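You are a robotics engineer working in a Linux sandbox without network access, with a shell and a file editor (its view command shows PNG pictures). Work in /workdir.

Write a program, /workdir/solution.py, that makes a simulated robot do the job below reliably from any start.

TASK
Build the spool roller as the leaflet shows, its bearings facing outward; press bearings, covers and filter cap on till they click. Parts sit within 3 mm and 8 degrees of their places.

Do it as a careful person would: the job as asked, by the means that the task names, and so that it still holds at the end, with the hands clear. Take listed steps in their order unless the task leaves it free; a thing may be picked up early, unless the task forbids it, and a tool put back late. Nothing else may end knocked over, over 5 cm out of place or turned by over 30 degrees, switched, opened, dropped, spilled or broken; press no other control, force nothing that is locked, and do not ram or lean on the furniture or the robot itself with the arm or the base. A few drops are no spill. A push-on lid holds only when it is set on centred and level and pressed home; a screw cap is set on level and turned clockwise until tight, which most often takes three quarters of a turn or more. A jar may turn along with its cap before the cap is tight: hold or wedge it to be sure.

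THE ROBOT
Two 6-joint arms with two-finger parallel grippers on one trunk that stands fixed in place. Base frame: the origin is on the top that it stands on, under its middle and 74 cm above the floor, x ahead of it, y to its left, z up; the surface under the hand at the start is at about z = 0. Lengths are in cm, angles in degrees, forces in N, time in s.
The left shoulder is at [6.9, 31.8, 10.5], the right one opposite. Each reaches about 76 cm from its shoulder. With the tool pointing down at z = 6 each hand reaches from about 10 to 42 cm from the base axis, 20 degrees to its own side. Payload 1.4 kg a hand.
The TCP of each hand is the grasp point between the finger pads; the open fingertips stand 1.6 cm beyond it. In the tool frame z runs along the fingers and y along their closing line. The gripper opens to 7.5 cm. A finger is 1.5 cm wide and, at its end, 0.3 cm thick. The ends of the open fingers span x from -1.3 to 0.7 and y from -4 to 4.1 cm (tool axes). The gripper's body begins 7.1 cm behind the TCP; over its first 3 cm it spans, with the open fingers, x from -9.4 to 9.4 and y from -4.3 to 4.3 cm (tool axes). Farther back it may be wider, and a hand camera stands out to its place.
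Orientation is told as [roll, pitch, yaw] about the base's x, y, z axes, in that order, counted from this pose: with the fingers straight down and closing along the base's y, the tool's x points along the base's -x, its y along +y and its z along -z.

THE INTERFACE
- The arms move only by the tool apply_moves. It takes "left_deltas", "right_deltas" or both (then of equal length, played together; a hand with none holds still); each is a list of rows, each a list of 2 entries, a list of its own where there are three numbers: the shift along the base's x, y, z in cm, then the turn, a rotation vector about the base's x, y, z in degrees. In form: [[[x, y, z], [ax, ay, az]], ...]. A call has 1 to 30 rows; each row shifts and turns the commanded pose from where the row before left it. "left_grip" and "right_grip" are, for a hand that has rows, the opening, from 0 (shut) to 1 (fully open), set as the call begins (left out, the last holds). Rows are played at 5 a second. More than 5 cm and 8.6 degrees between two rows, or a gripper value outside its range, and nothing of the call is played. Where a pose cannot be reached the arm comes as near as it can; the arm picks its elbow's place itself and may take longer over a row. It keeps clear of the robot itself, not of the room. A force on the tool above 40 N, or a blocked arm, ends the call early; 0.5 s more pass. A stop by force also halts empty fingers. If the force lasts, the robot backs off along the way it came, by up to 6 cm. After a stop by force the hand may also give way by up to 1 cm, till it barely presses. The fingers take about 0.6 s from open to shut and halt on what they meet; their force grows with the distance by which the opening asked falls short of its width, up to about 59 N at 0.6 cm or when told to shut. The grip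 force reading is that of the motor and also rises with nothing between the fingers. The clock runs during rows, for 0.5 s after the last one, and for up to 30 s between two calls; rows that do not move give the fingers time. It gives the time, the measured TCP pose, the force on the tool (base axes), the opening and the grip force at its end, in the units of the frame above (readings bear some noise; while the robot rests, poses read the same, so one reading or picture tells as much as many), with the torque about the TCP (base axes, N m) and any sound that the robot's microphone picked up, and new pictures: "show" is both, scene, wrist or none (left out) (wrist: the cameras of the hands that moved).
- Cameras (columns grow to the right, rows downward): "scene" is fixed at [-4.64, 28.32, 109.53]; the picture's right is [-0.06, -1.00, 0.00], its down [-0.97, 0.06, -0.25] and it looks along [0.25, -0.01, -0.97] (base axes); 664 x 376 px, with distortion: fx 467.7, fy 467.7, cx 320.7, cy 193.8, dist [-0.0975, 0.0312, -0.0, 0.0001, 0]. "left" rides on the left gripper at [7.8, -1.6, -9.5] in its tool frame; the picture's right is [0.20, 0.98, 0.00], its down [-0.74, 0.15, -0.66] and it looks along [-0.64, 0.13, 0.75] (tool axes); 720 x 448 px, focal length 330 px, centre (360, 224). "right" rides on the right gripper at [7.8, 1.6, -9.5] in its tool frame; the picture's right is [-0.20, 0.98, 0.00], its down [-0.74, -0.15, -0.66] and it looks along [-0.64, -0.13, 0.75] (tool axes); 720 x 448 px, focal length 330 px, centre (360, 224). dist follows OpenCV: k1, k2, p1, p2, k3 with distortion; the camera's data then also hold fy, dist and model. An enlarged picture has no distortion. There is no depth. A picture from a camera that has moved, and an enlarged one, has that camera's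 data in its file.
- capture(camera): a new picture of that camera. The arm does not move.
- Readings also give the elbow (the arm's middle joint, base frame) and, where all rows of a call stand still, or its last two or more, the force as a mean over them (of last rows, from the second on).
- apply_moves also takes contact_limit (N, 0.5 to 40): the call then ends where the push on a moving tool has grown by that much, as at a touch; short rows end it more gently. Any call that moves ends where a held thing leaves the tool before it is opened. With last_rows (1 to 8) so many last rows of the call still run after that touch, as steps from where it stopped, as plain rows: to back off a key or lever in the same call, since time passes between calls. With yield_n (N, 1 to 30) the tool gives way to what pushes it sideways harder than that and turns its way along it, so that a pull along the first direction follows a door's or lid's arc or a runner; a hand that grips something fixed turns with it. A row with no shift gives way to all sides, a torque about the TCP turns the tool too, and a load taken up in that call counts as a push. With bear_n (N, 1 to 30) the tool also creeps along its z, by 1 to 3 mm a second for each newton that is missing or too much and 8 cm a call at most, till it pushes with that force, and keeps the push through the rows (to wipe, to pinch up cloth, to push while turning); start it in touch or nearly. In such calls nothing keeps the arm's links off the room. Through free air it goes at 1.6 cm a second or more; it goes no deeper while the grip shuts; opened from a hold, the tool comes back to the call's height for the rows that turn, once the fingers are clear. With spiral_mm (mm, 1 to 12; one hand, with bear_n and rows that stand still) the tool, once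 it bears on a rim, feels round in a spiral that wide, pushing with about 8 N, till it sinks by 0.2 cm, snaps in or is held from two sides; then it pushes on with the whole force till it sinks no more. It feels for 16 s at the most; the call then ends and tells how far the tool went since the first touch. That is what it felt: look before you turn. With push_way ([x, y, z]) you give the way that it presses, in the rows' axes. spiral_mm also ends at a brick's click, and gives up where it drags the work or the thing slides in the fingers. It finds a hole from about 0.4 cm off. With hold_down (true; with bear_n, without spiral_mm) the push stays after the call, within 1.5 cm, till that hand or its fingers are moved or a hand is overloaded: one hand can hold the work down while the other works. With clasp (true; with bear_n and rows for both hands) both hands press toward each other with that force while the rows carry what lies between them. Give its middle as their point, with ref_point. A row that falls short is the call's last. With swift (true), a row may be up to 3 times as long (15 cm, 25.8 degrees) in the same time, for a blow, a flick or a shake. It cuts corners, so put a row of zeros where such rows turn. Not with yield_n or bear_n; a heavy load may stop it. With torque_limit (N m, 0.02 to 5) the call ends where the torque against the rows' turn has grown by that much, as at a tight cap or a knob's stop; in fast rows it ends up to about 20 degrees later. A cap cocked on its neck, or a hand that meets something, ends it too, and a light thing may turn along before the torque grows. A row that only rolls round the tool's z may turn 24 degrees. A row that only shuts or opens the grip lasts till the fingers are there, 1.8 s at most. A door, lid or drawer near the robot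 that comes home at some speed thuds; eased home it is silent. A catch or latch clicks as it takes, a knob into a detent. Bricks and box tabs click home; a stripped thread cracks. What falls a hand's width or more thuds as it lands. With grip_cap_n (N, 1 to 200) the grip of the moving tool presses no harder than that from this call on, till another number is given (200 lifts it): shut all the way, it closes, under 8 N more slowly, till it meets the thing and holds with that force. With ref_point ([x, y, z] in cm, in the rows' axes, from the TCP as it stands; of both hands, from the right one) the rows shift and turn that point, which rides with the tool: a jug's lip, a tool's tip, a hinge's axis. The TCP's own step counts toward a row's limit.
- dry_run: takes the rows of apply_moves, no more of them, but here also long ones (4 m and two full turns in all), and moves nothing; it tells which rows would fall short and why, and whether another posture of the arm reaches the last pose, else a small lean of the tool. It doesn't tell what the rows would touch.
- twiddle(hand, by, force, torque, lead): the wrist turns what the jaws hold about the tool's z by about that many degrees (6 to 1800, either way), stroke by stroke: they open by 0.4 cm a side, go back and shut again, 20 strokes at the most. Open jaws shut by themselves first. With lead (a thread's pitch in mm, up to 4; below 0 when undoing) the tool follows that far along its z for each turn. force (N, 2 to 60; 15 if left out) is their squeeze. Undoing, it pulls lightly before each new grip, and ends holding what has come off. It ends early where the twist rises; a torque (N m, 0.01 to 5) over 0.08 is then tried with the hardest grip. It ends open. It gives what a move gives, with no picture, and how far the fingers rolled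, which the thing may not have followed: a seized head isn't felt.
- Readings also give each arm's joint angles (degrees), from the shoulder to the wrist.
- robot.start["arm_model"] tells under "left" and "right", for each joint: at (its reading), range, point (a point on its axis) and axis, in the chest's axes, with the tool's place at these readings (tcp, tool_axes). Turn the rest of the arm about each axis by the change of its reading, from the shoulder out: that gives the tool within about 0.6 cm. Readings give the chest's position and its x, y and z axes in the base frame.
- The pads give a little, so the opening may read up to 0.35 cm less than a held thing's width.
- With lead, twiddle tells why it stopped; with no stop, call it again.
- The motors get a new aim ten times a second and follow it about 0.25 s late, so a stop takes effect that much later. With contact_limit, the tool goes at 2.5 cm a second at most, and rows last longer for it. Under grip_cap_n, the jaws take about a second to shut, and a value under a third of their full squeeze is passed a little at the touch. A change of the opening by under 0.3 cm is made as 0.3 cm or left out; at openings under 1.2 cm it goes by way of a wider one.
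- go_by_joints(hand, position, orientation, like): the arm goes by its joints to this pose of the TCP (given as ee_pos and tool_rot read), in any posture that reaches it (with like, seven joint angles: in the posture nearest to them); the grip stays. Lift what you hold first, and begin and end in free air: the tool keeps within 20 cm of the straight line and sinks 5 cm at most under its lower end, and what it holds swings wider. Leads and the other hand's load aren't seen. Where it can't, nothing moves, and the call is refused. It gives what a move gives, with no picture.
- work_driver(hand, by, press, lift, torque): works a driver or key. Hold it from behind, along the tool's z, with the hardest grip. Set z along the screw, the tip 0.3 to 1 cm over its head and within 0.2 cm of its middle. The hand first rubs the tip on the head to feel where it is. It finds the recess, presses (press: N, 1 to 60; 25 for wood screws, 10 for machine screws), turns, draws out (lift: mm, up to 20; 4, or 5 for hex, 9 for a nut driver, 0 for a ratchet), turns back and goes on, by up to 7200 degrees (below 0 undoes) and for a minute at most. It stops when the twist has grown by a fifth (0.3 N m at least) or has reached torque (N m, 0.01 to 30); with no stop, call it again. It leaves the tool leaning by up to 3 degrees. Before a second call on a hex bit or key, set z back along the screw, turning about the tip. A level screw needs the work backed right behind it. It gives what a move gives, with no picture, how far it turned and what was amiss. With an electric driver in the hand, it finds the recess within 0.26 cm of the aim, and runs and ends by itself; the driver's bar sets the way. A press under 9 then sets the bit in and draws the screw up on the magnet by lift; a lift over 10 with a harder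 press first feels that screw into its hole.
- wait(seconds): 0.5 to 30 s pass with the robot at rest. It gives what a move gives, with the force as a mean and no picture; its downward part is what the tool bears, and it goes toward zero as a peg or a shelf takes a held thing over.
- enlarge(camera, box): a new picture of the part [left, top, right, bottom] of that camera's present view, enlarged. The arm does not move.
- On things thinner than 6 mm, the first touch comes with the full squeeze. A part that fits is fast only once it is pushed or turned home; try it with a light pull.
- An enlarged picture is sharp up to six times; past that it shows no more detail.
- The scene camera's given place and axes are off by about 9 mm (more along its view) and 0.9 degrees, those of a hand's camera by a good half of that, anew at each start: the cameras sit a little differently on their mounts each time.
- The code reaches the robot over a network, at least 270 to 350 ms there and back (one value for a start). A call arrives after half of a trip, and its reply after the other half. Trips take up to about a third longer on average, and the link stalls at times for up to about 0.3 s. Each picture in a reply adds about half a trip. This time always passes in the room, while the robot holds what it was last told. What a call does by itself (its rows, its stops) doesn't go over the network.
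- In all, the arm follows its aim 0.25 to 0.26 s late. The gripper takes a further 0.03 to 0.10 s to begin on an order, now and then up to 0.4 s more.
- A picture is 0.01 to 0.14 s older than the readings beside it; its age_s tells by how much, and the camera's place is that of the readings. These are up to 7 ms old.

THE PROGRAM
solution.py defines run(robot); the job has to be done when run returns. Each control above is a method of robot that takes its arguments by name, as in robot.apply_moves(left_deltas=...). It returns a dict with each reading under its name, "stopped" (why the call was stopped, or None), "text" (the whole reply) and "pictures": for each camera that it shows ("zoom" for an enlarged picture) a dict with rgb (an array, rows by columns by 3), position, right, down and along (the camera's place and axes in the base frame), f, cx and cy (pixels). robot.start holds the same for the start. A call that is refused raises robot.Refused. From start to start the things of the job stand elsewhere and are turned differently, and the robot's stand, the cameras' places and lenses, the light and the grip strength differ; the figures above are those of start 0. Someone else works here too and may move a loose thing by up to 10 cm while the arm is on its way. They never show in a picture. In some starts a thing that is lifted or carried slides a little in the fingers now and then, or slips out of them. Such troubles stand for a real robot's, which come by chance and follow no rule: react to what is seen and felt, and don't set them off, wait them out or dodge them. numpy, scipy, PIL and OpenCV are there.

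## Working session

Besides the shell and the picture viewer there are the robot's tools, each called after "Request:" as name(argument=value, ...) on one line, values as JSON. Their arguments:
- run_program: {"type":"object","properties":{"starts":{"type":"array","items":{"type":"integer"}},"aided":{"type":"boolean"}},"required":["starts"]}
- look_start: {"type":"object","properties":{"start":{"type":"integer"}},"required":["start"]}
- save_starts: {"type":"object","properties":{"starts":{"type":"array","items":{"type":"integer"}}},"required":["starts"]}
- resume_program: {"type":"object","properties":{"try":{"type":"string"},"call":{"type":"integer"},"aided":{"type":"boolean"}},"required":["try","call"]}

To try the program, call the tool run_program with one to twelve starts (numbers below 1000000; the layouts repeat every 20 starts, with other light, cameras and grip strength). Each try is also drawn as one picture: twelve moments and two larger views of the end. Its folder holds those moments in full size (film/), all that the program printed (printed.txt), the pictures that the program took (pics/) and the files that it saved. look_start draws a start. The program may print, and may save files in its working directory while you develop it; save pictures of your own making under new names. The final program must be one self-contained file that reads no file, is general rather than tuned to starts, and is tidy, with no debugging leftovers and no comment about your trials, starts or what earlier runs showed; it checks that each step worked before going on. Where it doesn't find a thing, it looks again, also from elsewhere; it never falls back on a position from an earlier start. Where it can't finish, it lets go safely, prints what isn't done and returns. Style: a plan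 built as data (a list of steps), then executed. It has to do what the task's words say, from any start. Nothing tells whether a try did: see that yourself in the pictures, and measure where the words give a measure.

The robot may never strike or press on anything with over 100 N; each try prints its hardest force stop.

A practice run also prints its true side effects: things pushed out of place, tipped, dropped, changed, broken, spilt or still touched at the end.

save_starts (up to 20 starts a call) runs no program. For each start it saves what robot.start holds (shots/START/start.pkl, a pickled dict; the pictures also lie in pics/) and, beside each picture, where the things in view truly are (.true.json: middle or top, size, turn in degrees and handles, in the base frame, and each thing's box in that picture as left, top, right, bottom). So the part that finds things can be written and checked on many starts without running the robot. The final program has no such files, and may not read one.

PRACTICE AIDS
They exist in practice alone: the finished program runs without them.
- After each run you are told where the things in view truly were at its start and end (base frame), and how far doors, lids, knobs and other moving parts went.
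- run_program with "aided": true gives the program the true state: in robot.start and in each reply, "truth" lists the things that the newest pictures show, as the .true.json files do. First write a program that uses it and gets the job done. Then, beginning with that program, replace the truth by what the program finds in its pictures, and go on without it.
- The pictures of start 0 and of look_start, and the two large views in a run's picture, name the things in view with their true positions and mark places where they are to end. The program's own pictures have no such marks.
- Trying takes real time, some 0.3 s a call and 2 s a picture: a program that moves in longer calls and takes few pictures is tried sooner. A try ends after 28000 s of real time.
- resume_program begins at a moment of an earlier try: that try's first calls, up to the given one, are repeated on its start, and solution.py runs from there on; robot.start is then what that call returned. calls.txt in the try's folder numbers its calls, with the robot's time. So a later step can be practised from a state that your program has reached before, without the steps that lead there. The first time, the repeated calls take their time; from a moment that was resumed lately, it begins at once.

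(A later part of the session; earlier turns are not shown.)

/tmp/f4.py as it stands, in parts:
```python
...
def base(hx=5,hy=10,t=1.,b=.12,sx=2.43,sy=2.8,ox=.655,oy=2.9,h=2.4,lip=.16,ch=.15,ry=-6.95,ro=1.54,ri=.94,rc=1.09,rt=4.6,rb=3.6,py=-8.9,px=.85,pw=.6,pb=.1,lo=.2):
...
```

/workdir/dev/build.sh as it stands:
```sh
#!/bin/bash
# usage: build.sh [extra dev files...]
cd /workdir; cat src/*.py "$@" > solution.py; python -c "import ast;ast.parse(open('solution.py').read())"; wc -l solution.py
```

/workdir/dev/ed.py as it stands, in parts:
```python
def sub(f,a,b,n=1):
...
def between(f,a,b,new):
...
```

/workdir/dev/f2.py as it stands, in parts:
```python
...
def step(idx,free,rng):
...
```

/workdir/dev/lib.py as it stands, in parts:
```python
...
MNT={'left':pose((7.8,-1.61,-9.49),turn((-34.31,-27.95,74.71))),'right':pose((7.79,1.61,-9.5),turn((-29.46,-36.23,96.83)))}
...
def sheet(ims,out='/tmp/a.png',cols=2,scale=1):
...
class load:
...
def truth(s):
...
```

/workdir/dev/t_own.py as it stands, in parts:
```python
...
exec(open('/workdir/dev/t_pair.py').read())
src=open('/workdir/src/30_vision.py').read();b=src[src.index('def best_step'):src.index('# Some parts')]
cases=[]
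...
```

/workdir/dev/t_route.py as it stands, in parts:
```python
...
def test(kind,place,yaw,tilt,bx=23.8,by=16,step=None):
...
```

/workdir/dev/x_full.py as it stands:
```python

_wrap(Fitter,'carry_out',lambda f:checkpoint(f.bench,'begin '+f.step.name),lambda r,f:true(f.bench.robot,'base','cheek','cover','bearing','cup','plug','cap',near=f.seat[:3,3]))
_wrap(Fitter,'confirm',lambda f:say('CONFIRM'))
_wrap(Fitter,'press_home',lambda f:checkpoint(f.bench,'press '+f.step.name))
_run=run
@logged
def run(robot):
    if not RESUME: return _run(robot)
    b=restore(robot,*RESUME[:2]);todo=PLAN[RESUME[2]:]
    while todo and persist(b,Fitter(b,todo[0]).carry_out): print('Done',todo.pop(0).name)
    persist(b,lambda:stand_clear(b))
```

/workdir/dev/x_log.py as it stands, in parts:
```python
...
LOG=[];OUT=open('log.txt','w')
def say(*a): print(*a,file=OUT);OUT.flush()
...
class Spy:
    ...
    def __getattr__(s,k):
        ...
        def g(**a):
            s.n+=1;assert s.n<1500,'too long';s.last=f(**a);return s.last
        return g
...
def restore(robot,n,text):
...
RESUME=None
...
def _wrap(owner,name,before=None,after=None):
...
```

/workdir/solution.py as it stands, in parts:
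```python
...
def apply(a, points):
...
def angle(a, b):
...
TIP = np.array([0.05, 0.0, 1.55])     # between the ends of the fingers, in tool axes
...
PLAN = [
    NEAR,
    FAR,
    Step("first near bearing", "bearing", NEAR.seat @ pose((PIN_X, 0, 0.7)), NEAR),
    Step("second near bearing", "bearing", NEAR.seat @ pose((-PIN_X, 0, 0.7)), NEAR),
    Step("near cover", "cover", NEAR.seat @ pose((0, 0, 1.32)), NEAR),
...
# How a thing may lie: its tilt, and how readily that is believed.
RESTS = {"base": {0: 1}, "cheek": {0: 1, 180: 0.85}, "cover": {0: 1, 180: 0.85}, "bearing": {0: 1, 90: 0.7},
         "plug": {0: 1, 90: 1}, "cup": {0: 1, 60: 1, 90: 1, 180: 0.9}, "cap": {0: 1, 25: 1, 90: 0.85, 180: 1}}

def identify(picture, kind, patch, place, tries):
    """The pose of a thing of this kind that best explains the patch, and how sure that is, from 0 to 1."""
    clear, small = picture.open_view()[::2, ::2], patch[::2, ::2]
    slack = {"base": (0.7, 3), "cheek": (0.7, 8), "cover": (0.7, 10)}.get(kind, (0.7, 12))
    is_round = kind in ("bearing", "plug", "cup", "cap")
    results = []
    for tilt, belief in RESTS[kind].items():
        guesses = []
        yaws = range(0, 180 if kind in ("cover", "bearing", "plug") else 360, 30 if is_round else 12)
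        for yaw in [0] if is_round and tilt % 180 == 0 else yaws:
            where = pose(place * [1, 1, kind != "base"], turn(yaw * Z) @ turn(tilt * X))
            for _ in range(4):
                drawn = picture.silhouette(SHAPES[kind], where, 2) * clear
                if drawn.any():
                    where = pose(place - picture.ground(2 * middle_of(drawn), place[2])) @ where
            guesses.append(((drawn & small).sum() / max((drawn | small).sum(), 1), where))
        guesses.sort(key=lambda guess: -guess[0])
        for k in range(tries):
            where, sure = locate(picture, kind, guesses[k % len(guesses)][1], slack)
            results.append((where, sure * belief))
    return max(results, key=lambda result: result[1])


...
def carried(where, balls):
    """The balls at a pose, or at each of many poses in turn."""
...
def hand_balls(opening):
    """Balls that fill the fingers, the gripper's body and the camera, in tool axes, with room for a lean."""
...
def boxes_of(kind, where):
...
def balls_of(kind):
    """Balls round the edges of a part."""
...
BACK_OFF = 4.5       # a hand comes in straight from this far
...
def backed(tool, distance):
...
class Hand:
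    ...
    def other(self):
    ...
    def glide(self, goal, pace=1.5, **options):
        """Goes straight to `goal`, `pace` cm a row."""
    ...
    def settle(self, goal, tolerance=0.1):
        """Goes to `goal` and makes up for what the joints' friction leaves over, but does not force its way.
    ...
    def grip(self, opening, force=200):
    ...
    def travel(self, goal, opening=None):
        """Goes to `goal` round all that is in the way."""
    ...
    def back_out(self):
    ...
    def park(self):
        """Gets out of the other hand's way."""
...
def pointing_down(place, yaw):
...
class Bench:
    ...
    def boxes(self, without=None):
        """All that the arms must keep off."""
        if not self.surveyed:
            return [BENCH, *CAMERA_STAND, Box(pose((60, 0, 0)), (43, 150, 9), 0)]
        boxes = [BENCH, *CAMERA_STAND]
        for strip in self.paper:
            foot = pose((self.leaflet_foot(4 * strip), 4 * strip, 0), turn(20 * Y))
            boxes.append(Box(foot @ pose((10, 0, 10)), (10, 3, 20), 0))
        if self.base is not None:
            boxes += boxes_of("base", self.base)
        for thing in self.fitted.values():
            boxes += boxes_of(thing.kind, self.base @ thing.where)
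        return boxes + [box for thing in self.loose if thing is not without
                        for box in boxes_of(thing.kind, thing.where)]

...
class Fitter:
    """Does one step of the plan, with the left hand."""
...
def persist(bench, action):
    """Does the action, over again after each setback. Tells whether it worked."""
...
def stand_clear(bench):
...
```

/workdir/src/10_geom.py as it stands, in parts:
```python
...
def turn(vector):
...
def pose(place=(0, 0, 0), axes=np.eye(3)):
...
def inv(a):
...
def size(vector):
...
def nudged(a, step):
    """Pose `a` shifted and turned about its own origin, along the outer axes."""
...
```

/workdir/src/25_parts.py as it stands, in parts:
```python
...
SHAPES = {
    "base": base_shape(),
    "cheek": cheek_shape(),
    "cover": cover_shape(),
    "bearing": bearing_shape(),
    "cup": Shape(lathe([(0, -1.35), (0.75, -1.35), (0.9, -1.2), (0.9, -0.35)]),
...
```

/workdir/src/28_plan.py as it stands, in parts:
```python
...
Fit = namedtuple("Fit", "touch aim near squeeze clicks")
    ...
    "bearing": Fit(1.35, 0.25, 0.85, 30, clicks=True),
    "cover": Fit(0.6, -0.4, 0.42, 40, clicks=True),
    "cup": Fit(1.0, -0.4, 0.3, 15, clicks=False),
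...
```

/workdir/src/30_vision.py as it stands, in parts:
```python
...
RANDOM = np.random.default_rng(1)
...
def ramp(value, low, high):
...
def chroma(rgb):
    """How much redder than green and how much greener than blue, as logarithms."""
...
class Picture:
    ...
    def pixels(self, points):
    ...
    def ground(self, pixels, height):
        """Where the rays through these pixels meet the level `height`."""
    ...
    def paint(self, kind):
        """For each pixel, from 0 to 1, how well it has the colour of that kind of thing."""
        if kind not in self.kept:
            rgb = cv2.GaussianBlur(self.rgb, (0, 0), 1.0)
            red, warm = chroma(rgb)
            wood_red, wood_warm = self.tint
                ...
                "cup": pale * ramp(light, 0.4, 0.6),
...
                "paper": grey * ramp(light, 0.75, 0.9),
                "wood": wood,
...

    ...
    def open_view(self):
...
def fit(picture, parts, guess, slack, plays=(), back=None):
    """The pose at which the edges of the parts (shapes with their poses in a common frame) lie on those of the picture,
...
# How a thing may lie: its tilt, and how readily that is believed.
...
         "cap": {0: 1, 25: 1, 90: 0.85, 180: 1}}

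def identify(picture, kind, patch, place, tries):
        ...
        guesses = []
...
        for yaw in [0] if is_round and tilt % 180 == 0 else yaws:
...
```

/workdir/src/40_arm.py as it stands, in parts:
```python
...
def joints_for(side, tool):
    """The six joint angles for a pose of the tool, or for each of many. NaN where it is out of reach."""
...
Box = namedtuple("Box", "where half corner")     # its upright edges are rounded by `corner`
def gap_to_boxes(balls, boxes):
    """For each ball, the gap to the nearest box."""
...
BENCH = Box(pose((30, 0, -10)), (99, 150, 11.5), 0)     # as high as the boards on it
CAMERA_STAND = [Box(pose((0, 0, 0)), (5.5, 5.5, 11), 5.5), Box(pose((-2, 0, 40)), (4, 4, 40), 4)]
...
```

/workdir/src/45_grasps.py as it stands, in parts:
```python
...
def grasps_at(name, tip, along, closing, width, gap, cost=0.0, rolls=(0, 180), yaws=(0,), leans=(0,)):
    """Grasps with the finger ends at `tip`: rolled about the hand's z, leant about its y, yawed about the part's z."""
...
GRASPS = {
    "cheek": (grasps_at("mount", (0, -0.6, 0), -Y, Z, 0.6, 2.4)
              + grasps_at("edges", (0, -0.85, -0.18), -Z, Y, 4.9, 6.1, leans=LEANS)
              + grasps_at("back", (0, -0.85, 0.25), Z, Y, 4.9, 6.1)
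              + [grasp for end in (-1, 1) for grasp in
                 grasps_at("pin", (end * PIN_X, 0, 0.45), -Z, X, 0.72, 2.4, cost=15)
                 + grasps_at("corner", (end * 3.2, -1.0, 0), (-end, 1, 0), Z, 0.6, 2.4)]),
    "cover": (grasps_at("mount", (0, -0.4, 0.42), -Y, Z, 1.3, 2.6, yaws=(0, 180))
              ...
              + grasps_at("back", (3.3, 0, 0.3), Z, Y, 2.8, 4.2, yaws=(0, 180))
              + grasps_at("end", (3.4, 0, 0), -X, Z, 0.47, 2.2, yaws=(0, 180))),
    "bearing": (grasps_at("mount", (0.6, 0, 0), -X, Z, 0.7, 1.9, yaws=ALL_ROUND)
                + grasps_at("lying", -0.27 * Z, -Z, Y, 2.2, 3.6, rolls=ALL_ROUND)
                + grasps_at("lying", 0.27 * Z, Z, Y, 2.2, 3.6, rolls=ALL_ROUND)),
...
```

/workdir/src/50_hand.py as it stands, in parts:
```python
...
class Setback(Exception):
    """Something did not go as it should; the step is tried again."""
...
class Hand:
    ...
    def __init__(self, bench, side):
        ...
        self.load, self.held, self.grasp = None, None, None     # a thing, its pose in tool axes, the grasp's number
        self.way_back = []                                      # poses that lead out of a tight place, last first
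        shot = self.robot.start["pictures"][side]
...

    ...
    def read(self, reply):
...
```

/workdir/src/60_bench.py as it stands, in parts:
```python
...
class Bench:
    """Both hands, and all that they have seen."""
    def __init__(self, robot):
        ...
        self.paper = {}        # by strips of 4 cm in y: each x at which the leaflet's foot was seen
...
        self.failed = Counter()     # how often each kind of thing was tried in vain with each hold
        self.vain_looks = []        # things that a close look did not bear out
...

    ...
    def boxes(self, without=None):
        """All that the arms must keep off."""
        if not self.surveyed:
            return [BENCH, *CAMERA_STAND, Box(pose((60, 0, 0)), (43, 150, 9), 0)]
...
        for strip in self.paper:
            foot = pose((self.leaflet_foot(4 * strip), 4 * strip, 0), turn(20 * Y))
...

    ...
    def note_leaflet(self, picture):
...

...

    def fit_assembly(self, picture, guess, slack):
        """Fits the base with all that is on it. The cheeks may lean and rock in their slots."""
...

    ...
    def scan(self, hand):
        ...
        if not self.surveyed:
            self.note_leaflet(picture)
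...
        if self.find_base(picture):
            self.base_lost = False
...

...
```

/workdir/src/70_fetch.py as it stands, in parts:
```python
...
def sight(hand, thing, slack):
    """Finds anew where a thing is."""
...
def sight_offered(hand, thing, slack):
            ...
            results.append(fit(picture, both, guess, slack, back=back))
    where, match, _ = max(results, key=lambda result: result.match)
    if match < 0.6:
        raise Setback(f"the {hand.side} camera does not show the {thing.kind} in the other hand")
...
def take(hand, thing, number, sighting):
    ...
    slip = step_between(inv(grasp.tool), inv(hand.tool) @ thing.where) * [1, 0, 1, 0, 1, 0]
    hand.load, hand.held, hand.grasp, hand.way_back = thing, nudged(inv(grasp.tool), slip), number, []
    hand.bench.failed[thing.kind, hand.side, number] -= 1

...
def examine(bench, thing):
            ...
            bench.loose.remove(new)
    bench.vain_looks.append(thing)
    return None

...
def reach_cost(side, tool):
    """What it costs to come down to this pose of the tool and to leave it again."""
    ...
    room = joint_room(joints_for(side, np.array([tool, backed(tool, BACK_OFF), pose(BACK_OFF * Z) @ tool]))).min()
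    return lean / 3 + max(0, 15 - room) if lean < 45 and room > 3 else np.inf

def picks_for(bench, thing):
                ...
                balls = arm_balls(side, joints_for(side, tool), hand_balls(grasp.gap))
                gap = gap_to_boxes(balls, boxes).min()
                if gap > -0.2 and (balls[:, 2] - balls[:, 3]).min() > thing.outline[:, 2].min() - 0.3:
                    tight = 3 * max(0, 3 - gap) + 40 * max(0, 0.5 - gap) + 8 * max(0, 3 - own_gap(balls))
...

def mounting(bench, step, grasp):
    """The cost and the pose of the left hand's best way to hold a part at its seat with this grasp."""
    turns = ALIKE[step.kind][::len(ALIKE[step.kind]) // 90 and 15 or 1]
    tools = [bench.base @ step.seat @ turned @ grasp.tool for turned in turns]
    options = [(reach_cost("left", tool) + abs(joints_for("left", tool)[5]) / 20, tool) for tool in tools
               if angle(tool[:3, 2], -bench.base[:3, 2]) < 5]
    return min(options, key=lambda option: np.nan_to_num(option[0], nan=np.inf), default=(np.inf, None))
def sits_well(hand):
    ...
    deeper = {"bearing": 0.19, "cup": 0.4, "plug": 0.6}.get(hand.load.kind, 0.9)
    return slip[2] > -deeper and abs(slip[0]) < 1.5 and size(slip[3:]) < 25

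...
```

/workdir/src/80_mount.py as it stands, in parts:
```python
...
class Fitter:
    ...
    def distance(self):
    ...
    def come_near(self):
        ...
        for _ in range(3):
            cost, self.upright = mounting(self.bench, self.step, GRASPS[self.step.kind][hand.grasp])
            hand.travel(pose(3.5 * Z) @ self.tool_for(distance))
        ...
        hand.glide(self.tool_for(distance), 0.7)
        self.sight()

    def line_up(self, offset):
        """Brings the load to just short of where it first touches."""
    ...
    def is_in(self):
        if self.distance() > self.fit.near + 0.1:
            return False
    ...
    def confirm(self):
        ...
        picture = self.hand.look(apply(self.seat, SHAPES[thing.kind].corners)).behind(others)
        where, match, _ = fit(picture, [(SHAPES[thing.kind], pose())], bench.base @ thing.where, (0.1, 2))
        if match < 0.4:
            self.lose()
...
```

View /tmp/a.png

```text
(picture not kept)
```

```bash
cd /workdir && cat dev/ed.py && python3 - <<'E'
exec(open('dev/ed.py').read())
sub('src/30_vision.py','''                "paper": grey''','''                "denim": ramp(warm, -0.1, -0.2) * ramp(red - 2.5 * warm, -0.1, 0),
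                "paper": grey''')
sub('src/30_vision.py','''RESTS = {"base": {0: 1}, "cheek": {0: 1, 180: 0.85}, "cover": {0: 1, 180: 0.85}, "bearing": {0: 1, 90: 0.7},
         "plug": {0: 1, 90: 1}, "cup": {0: 1, 60: 1, 90: 1, 180: 0.9}, "cap": {0: 1, 25: 1, 90: 0.85, 180: 1}}''',
'''RESTS = {"base": {0: 1}, "cheek": {0: 1, 153: 0.95, 226: 0.9}, "cover": {0: 1, 90: 0.9, 134: 0.95, 180: 1},
         "bearing": {0: 1, 90: 0.7}, "plug": {0: 1, 90: 1}, "cup": {0: 1, 60: 1, 90: 1, 180: 0.9},
         "cap": {0: 1, 25: 1, 90: 0.85, 180: 1}}''')
sub('src/30_vision.py','''        yaws = range(0, 180 if kind in ("cover", "bearing", "plug") else 360, 30 if is_round else 12)''',
'''        is_even = kind in ("bearing", "plug") or kind == "cover" and tilt % 180 == 0
        yaws = range(0, 180 if is_even else 360, 30 if is_round else 12)''')
sub('src/60_bench.py','''    def fit_assembly(''','''    def note_clothes(self, picture):
        """Heaps of cloth are taken to be a hand's width high."""
        cloth = (np.maximum(picture.paint("denim"), picture.paint("plug")) > 0.5).astype(np.uint8) * picture.open_view()
        cloth = cv2.morphologyEx(cloth, cv2.MORPH_OPEN, np.ones((9, 9), np.uint8))
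        for outline in cv2.findContours(cloth, cv2.RETR_EXTERNAL, cv2.CHAIN_APPROX_NONE)[0]:
            places = picture.ground(outline[:, 0], 3)
            places = places[size(places - picture.eye[:3, 3]) < 55, :2].astype(np.float32)
            middle, sides, yaw = cv2.minAreaRect(places)
            if min(sides) > 8:
                half = np.array(sides) / 2 - 1.5
                self.clothes.append(Box(pose((*middle, 0), turn(yaw * Z)), (*half, 8), half.min()))

    def fit_assembly(''')
sub('src/60_bench.py','''            self.note_leaflet(picture)
''','''            self.note_leaflet(picture)
            self.note_clothes(picture)
''')
sub('src/60_bench.py','''        self.failed = Counter()''','''        self.clothes = []      # a box for each heap of them
        self.failed = Counter()''')
sub('src/60_bench.py','''        boxes = [BENCH, *CAMERA_STAND]
''','''        boxes = [BENCH, *CAMERA_STAND, *self.clothes]
''')
E
cat > dev/t_cloth.py <<'E'
exec(open('/workdir/dev/lib.py').read())
ims=[]
for d in sorted(glob.glob('/workdir/runs/024_*'))+sorted(glob.glob('/workdir/runs/020_*')):
    run=d.split('/')[-1];P=load(run);out=[]
    for n in range(8):
        p=P[n]
        if p.focal>340: continue
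        b=Bench.__new__(Bench);b.clothes=[];b.note_clothes(p)
        out+=['%d:(%.0f,%.0f)%.0fx%.0f'%(n,*c.where[:2,3],*c.half[:2]) for c in b.clothes]
        if n in(1,4) and len(ims)<9:
            im=p.rgb.copy();m=np.maximum(p.paint('denim'),p.paint('plug'))>.5;im[m]=im[m]*.5+[127,0,127];ims.append(im.astype(np.uint8)[::-1,::-1])
    print(run,[t['centre'][:2] for t in truth(int(run.split('start')[1])) if 'corners' in t],*out)
sheet(ims,cols=3,scale=.55)
E
python3 dev/t_cloth.py
```

```text
def sub(f,a,b,n=1):
    f='/workdir/'+f;s=open(f).read();assert s.count(a)>=1,(f,a);open(f,'w').write(s.replace(a,b) if n==0 else s.replace(a,b,n))
def between(f,a,b,new):
    f='/workdir/'+f;s=open(f).read();i=s.index(a);j=s.index(b,i) if b else len(s);open(f,'w').write(s[:i]+new+s[j:])
024_start21 [[43.9, -37.2], [42.9, 67.6]] 5:(39,72)10x3 6:(40,64)6x7
024_start24 [[43.9, -37.2], [42.9, 67.6]] 1:(40,-41)9x11 2:(40,-32)9x7 5:(42,73)8x3 6:(42,64)5x7
024_start27 [[43.9, -37.2], [42.9, 67.6]] 1:(44,-39)6x6 2:(43,-33)10x5 5:(41,73)9x3 6:(43,64)5x7
024_start32 [[43.9, -32.2], [42.9, 72.6]] 1:(44,-38)4x7 2:(48,-33)10x5 5:(41,74)7x5 6:(42,66)3x6
024_start35 [[43.9, -27.2], [42.9, 77.6]] 2:(46,-29)8x4 5:(41,76)5x5
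024_start36 [[43.9, -27.2], [42.9, 77.6]] 1:(35,-36)3x6 2:(39,-30)10x9 5:(41,75)6x7 6:(40,67)3x5
024_start39 [[43.9, -27.2]] 2:(46,-28)8x5 5:(41,76)7x7 6:(40,70)3x3
020_start0 [[43.9, -27.2], [42.9, 77.6]] 2:(45,-27)4x7 5:(42,74)7x7 6:(41,67)3x6
020_start3 [[43.9, -27.2], [42.9, 77.6]] 5:(41,75)7x5 6:(42,67)4x5
020_start5 [[43.9, -32.2]] 1:(46,-38)3x9 2:(43,-28)8x7 5:(40,73)7x6 6:(40,67)3x6
```

View /tmp/a.png

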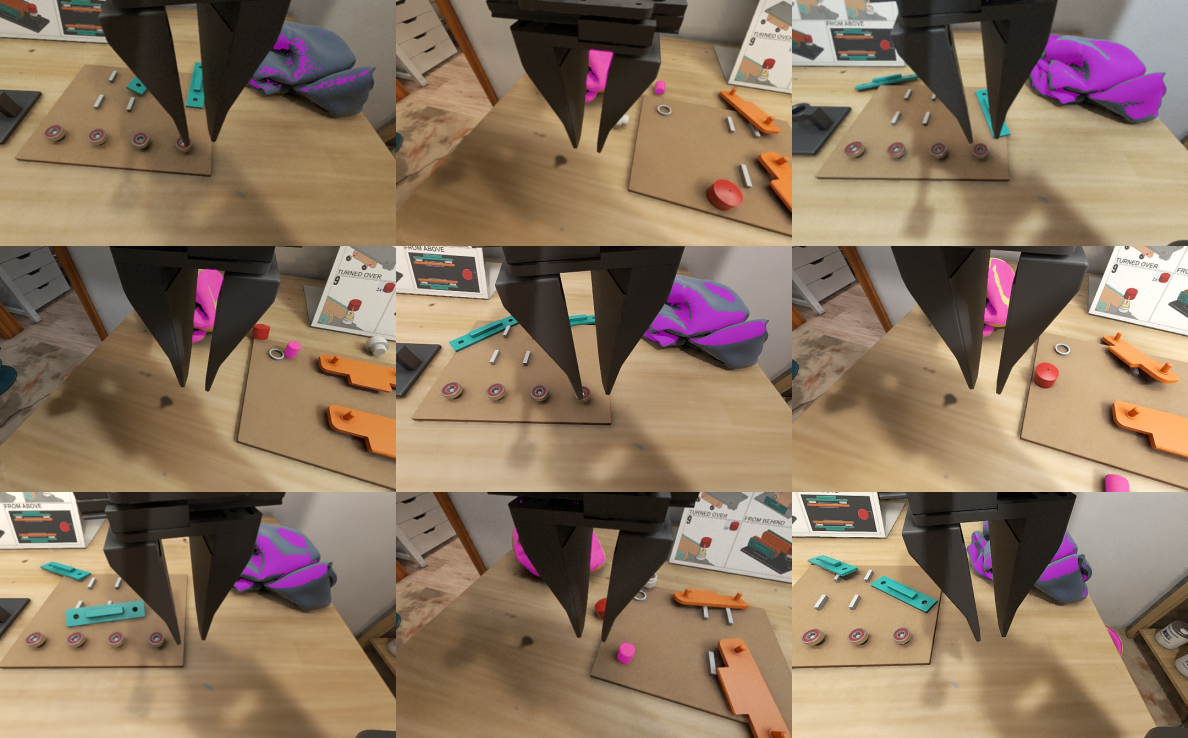

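```bash
cd /workdir && cat > /tmp/t.py <<'E'
exec(open('/workdir/dev/lib.py').read())
for d in sorted(glob.glob('/workdir/runs/024_*'))+sorted(glob.glob('/workdir/runs/020_*')):
    run=d.split('/')[-1];P=load(run);p=P[2];T=truth(int(run.split('start')[1]))
    red,warm=chroma(cv2.GaussianBlur(p.rgb,(0,0),1));out=[]
    for nm,off,r in (('shorts',(-2,2,0),4),('base',(0,-4,-1),2.5)):
        c=[t for t in T if t['name'].endswith(nm)][0]['centre']
        px=p.pixels(np.array(c)+off+RANDOM.uniform(-r,r,(400,3))*[1,1,0]).astype(int);px=px[((px>0)&(px<p.extent)).all(1)];px=px[p.open_view()[px[:,1],px[:,0]]>0]
        if len(px): out+=[nm,np.percentile(red[px[:,1],px[:,0]],[10,50,90]),np.percentile(warm[px[:,1],px[:,0]],[10,50,90])]
    print(run[-2:],np.array(p.tint),*out)
E
python3 /tmp/t.py
```

```text
Traceback (most recent call last):
  File "/tmp/t.py", line 6, in <module>
    c=[t for t in T if t['name'].endswith(nm)][0]['centre']
      ~~~~~~~~~~~~~~~~~~~~~~~~~~~~~~~~~~~~~~~~^^^
IndexError: list index out of range
```

```bash
cd /workdir && sed -i "s/\]\[0\]\['centre'\]$/]\n        if not c: continue\n        c=c[0]['centre']/" /tmp/t.py && python3 /tmp/t.py | sed 's/  */ /g; s/\b0\././g'
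```

```text
21 [.15 .31] shorts [-.18 -.14 -.07] [-.21 -.16 -.08]
24 [.14 .26] shorts [-.19 -.15 -.11] [-.26 -.18 -.13] base [-.05 -.03 .02] [-.02 . .05]
27 [.16 .25] shorts [-.15 -.11 -.05] [-.25 -.2 -.11]
32 [.15 .27] shorts [-.16 -.11 -.06] [-.2 -.16 -.11] base [-.01 -. .12] [. .01 .13]
35 [.14 .25] shorts [-.16 -.12 -.08] [-.19 -.16 -.11] base [-.01 .01 .15] [. .02 .19]
36 [.1 .2] shorts [-.2 -.15 -.12] [-.22 -.18 -.14] base [-.04 -.03 .04] [-.02 -.01 .02]
39 [.13 .25] shorts [-.18 -.13 -.09] [-.19 -.15 -.11] base [-.02 -.01 .11] [. .01 .15]
t0 [.12 .26] shorts [-.18 -.15 -.1 ] [-.18 -.16 -.1 ] base [-.02 -.01 .11] [.02 .03 .16]
t3 [.18 .29] shorts [-.11 -.08 -.04] [-.2 -.14 -.09] base [.03 .04 .07] [.02 .03 .06]
t5 [.13 .24] shorts [-.18 -.16 -.09] [-.21 -.19 -.12] base [-.04 -.03 .07] [-.03 -.02 .06]
```

```bash
cd /workdir && python3 - <<'E'
exec(open('dev/ed.py').read())
sub('src/30_vision.py','ramp(warm, -0.1, -0.2) * ramp(red - 2.5 * warm, -0.1, 0)','ramp(warm - wood_warm, -0.29, -0.35) * ramp(red, -0.35, -0.25)')
sub('src/70_fetch.py','''    where, match, _ = max(results, key=lambda result: result.match)
''','''    where, match, _ = max(results, key=lambda one: one.match - 0.03 * size(one.where[:3, 3] - thing.place) / slack[0])
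''')
sub('src/28_plan.py','Fit(0.6, -0.4, 0.42, 40','Fit(0.6, -0.4, 0.27, 40')
sub('src/80_mount.py','''        if self.distance() > self.fit.near + 0.1:''','''        if self.distance() > self.fit.near + 0.25:''')
sub('src/80_mount.py','''            self.sight()
        raise Setback(f"the {self.step.name} does not go in")''','''            self.sight()
        hand.trusts_hold = False
        raise Setback(f"the {self.step.name} does not go in")''')
sub('src/80_mount.py','cost, self.upright = mounting(self.bench, self.step, GRASPS[self.step.kind][hand.grasp])','self.upright = mounting(self.bench, self.step, GRASPS[self.step.kind][hand.grasp])[1]')
sub('src/80_mount.py','''        where, match, _ = fit(picture, [(SHAPES[thing.kind], pose())], bench.base @ thing.where, (0.1, 2))
        if match < 0.4:''','''        if fit(picture, [(SHAPES[thing.kind], pose())], bench.base @ thing.where, (0.1, 2)).match < 0.4:''')
sub('src/50_hand.py','''        self.way_back = []     ''','''        self.trusts_hold = True                                 # not after the load has failed to go in
        self.way_back = []     ''')
sub('src/70_fetch.py','''    hand.load, hand.held, hand.grasp, hand.way_back = thing, nudged(inv(grasp.tool), slip), number, []
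''','''    hand.load, hand.held, hand.grasp = thing, nudged(inv(grasp.tool), slip), number
    hand.way_back, hand.trusts_hold = [], True
''')
sub('src/70_fetch.py','''    return slip[2] > -deeper and''','''    return hand.trusts_hold and slip[2] > -deeper and''')
sub('src/70_fetch.py','''with this grasp."""
    turns''','''with this grasp.
    A cover hides the pins from a camera on its outer side."""
    blind = step.kind == "cover" and (grasp.tool @ bench.hands["left"].lens.eye)[2, 3] > 0
    turns''')
sub('src/70_fetch.py','''+ abs(joints_for("left", tool)[5]) / 20, tool) for''','''+ abs(joints_for("left", tool)[5]) / 20 + 20 * blind, tool) for''')
sub('src/70_fetch.py','if lean < 45 and room','if lean < 52 and room')
sub('src/45_grasps.py','''              + grasps_at("back", (0, -0.85, 0.25), Z, Y, 4.9, 6.1)
''','''              + grasps_at("back", (0, -0.85, 0.25), Z, Y, 4.9, 6.1)
              + grasps_at("tab", (0, -1.9, 0), Y, Z, 0.6, 2.0, cost=6)
''')
sub('src/45_grasps.py','''                 + grasps_at("corner",''','''                 + grasps_at("wing", (end * 3.9, -0.1, 0.25), Z, Y, 3.4, 4.6, cost=6)
                 + grasps_at("corner",''')
sub('src/45_grasps.py','''              + grasps_at("end", (3.4, 0, 0), -X, Z, 0.47, 2.2, yaws=(0, 180))),''','''              + grasps_at("end", (3.4, 0, 0), -X, Z, 0.47, 2.2, yaws=(0, 180))
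              + [grasp for end in (-1, 1) for grasp in
                 grasps_at("wing", (end * 4.2, 0, 0), -Y, Z, 0.47, 1.6, cost=6, yaws=(0, 180))]),''')
E
python3 dev/t_cloth.py | cut -c1-150; cat dev/t_route.py
```

```text
024_start21 [[43.9, -37.2], [42.9, 67.6]] 1:(41,-42)7x11 2:(41,-30)9x9 5:(39,72)10x3 6:(40,64)6x7
024_start24 [[43.9, -37.2], [42.9, 67.6]] 1:(41,-41)9x12 2:(40,-31)9x7 5:(42,73)8x3 6:(42,64)5x7
024_start27 [[43.9, -37.2], [42.9, 67.6]] 1:(41,-42)7x11 2:(40,-30)10x8 5:(41,73)9x3 6:(43,64)5x7
024_start32 [[43.9, -32.2], [42.9, 72.6]] 1:(42,-39)6x11 2:(41,-29)12x8 5:(41,74)7x5 6:(42,66)3x6
024_start35 [[43.9, -27.2], [42.9, 77.6]] 2:(40,-28)9x10 5:(41,76)5x5
024_start36 [[43.9, -27.2], [42.9, 77.6]] 1:(40,-36)3x10 2:(39,-29)10x9 5:(41,75)6x7 6:(40,67)3x5
024_start39 [[43.9, -27.2]] 1:(40,-35)3x10 2:(39,-28)10x10 5:(41,76)7x7 6:(40,70)3x3
020_start0 [[43.9, -27.2], [42.9, 77.6]] 2:(40,-28)9x10 5:(42,74)7x7 6:(41,67)3x6
020_start3 [[43.9, -27.2], [42.9, 77.6]] 1:(39,-35)4x11 2:(39,-28)11x9 5:(41,75)7x5 6:(42,67)4x5
020_start5 [[43.9, -32.2]] 1:(43,-39)5x11 2:(41,-30)11x7 5:(40,73)7x6 6:(40,67)3x6
exec(open('/workdir/dev/lib.py').read())
class B(Bench):
    def __init__(s,bx,by): s.base=pose((bx,by,0));s.loose=[];s.fitted={st.name:Thing(st.kind,st.seat) for st in PLAN[:8]};s.paper={k:[48] for k in range(0,11)};s.surveyed=True;s.vain_looks=[]
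def test(kind,place,yaw,tilt,bx=23.8,by=16,step=None):
    b=B(bx,by);st=step or [s for s in PLAN if s.kind==kind][-1];t=Thing(kind,pose(place,turn(yaw*Z)@turn(tilt*X)));t0=time.time()
    mc=lru_cache(None)(lambda side,n:mounting(b,st,GRASPS[kind][n])[0] if side=='left' else np.inf)
    S=picks_for(b,t);r=plan_route(kind,S,lambda h:0,lambda h:mc(*h[-1]),b.boxes(t));G=GRASPS[kind]
    print(kind,place,yaw,tilt,len(S),r and [(s[0],n,G[n].name) for s,n in r],r and ['gap %.2f z %.0f c %.0f'%(hands_fit(G[a[1]],G[c[1]]),*(lambda m:(m[0][2,3],m[1]))(find_meeting(kind,{a[0]:G[a[1]],c[0]:G[c[1]]},b.boxes()))) for a,c in zip(r,r[1:])],'%.0fs'%(time.time()-t0))
if __name__=='__main__':
    test('cheek',(30,45,2),30,0);test('cheek',(40,55,2),200,10,step=PLAN[0])
    test('cover',(33,-10,2),30,0);test('cover',(39,9,2),70,0);test('bearing',(24,0,2),0,0);test('bearing',(20,34,1),0,0);test('bearing',(14,20,1),30,90)
    for k in ('cup','plug','cap'):
        test(k,(30,50,2),0,0);test(k,(30,50,2),50,90);test(k,(20,50,2),0,180)
    test('cup',(30,60,1.4),200,60);test('cap',(40,55,2),130,25)
```

```bash
cd /workdir && python3 - <<'E'
exec(open('dev/ed.py').read())
sub('src/60_bench.py','[BENCH, *CAMERA_STAND, *self.clothes]','[BENCH, *self.clothes, *CAMERA_STAND]')
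sub('src/60_bench.py','np.array(sides) / 2 - 1.5','np.array(sides) / 2 - 2.5')
sub('src/60_bench.py','"""All that the arms must keep off."""','"""All that the arms must keep off: the bench, the clothes, and then the firm things."""')
sub('src/70_fetch.py','''                gap = gap_to_boxes(balls, boxes).min()
                if gap > -0.2 and''','''                gap, to_firm = (gap_to_boxes(balls, boxes[first:]).min() for first in (0, len(bench.clothes)))
                if to_firm > -0.2 and''')
sub('dev/t_route.py','s.vain_looks=[]','s.vain_looks=[];s.clothes=[];s.hands={"left":type("H",(),{"lens":type("L",(),{"eye":MNT["left"]})})}')
between('dev/t_route.py',"if __name__",None,'''if __name__=='__main__':
    for kind,tilts in (('cheek',(153,226)),('cover',(0,90,134,180))):
        for tilt in tilts:
            for yaw in (10,100,190,280): test(kind,(16,3,1.2),yaw,tilt)
''')
E
python3 dev/t_route.py | tr -d "'"
```

```text
cheek (16, 3, 1.2) 10 153 0 None None 0s
cheek (16, 3, 1.2) 100 153 4 [(r, 21, wing), (l, 0, mount)] [gap 2.49 z 7 c 8] 4s
cheek (16, 3, 1.2) 190 153 1 [(r, 14, wing), (l, 1, mount)] [gap 2.49 z 7 c 8] 1s
cheek (16, 3, 1.2) 280 153 2 [(l, 21, wing), (r, 17, corner), (l, 0, mount)] [gap 6.04 z 8 c 10, gap 2.09 z 10 c 11] 5s
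cheek (16, 3, 1.2) 10 226 1 [(l, 11, tab), (r, 21, wing), (l, 0, mount)] [gap 2.58 z 6 c 7, gap 2.49 z 7 c 9] 5s
cheek (16, 3, 1.2) 100 226 0 None None 0s
cheek (16, 3, 1.2) 190 226 1 [(r, 11, tab), (l, 0, mount)] [gap 1.24 z 17 c 20] 1s
cheek (16, 3, 1.2) 280 226 0 None None 0s
cover (16, 3, 1.2) 10 0 11 [(r, 4, rib), (l, 0, mount)] [gap 0.66 z 6 c 7] 4s
cover (16, 3, 1.2) 100 0 16 [(r, 4, rib), (l, 0, mount)] [gap 0.66 z 7 c 7] 3s
cover (16, 3, 1.2) 190 0 11 [(r, 6, rib), (l, 2, mount)] [gap 0.66 z 6 c 7] 3s
cover (16, 3, 1.2) 280 0 16 [(r, 6, rib), (l, 2, mount)] [gap 0.66 z 6 c 7] 3s
cover (16, 3, 1.2) 10 90 7 [(l, 0, mount)] [] 2s
cover (16, 3, 1.2) 100 90 6 [(l, 0, mount)] [] 2s
cover (16, 3, 1.2) 190 90 7 [(l, 0, mount)] [] 2s
cover (16, 3, 1.2) 280 90 6 [(l, 1, mount)] [] 2s
cover (16, 3, 1.2) 10 134 2 [(r, 41, wing), (l, 2, mount)] [gap 1.89 z 14 c 18] 3s
cover (16, 3, 1.2) 100 134 0 None None 0s
cover (16, 3, 1.2) 190 134 1 [(l, 37, wing), (r, 4, rib), (l, 0, mount)] [gap 2.45 z 6 c 7, gap 0.66 z 6 c 7] 5s
cover (16, 3, 1.2) 280 134 0 None None 0s
cover (16, 3, 1.2) 10 180 3 [(r, 29, back), (l, 0, mount)] [gap 1.90 z 6 c 8] 3s
cover (16, 3, 1.2) 100 180 4 [(r, 30, back), (l, 38, wing)] [gap 2.72 z 6 c 7] 3s
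cover (16, 3, 1.2) 190 180 3 [(r, 31, back), (l, 2, mount)] [gap 1.90 z 6 c 8] 3s
cover (16, 3, 1.2) 280 180 4 [(r, 28, back), (l, 36, wing)] [gap 2.72 z 6 c 7] 3s
```

```bash
cd /workdir && python3 - <<'E'
exec(open('dev/ed.py').read())
sub('src/70_fetch.py','''               if angle(tool[:3, 2], -bench.base[:3, 2]) < 5]''','''               if angle(tool[:3, 2], -bench.base[:3, 2]) < 5 and grasp.name != "wing"]''')
sub('src/70_fetch.py','''def mounting(bench''','''def shove(bench, thing):
    """Pushes a thing that cannot be gripped toward free room. A long one is pushed by an end, which turns it."""
    options, others, own = [], bench.boxes(thing)[1:], boxes_of(thing.kind, thing.where)
    for hand in 200 * list(bench.hands.values()):
        way = turn(RANDOM.uniform(0, 360) * Z) @ X
        spot = apply(thing.where, RANDOM.choice((-4, 4)) * X * (thing.kind in ("cheek", "cover")))
        tool = pointing_down((*spot[:2], thing.outline[:, 2].min() + 0.4), RANDOM.uniform(0, 360)) @ pose(-TIP)
        tools = np.array([pose(far * way) @ tool for far in (-3.5, 0, 3)])
        if max(reach_cost(hand.side, tool) for tool in tools) < 5:
            gap = min(gap_to_boxes(carried(tools, hand_balls(0.3)), others).min(),
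                      gap_to_boxes(carried(tools[0], hand_balls(0.3)), own).min())
            room = gap_to_boxes(carried(pose(4 * way) @ thing.where, balls_of(thing.kind)), others).min()
            options += [(5 * min(gap, 0.8) + min(room, 8) + RANDOM.random(), hand, tools)] * int(gap > 0.1)
    if options:
        _, hand, tools = max(options, key=lambda option: option[0])
        before = thing.place
        hand.other.park()
        hand.travel(backed(tools[0], BACK_OFF), 0.3)
        sight(hand, thing, (1.2, 5))
        first, _, last = pose(thing.place - before) @ tools
        hand.way_back = [backed(first, BACK_OFF)]
        hand.settle(first, 0.15)
        hand.glide(pose((last - first)[:3, 3]) @ hand.aim, 0.4, contact_limit=8)
        hand.way_back = [backed(hand.aim, BACK_OFF)]
        hand.back_out()


def mounting(bench''')
sub('src/70_fetch.py','''            bench.vain_looks.append(thing)
            raise Setback(f"the {step.kind} cannot be got at")''','''            bench.vain_looks.append(copy(thing))
            shove(bench, thing)
            raise Setback(f"the {step.kind} could not be gripped as it lay")''')
sub('dev/x_log.py','s.n<1500','s.n<CAP[0]')
sub('dev/x_log.py','LOG=[];','CAP=[1600];LOG=[];')
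E
cat > dev/x_drop.py <<'E'

CAP[0]=2600
DROP=[0];RD=np.random.default_rng(int(time.time()*1e3)%100000)
def drop(h):
    DROP[0]-=1;k=h.load.kind;say('DROP',k,h.side,(h.tool@h.held)[:3,3]);at=(h.tool@h.held)[:3,3]*[1,1,0]
    h.grip(h.width+.7);h.robot.wait(seconds=2);r=h.robot.capture(camera='scene')
    say('DROPPED',[(t['centre'],t.get('tilt'),t.get('yaw')) for t in sorted([t for t in r['truth'] if t['name'].endswith(k)],key=lambda t:size(t['centre']-at))[:1]])
    h.grip(0)
def maybe(r,h):
    if DROP[0]>0 and INFETCH and RD.random()<(.45 if h.load.kind in('cheek','cover','bearing') else .8): drop(h)
INFETCH=[]
_wrap(G,'sight_held',None,maybe)
_wrap(G,'fetch',lambda *a:INFETCH.append(1),lambda *a:INFETCH.clear())
@logged
def run(robot):
    if RESUME: b=restore(robot,*RESUME[:2]);todo=PLAN[RESUME[2]:]
    else: b=Bench(robot);persist(b,b.survey);todo=PLAN
    for st in todo:
        DROP[0]={'cheek':2,'cover':2}.get(st.kind,1)
        ok=persist(b,Fitter(b,st).carry_out);say('RESULT',st.name,ok)
        if not ok: break
    persist(b,lambda:stand_clear(b))
def print(*a,file=None):
    if file: file.write(' '.join(map(str,a))+'\n')
E
dev/build.sh dev/x_log.py dev/x_full.py dev/x_drop.py; python3 -m pyflakes solution.py 2>/dev/null | head; python3 -c "import solution"; free -g | head -2; df -h /workdir | tail -1
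```

```text
1987 solution.py
               total        used        free      shared  buff/cache   available
Mem:               3           0           3           0           0           3
/dev/vda        252G  5.0G   77G   7% /
```

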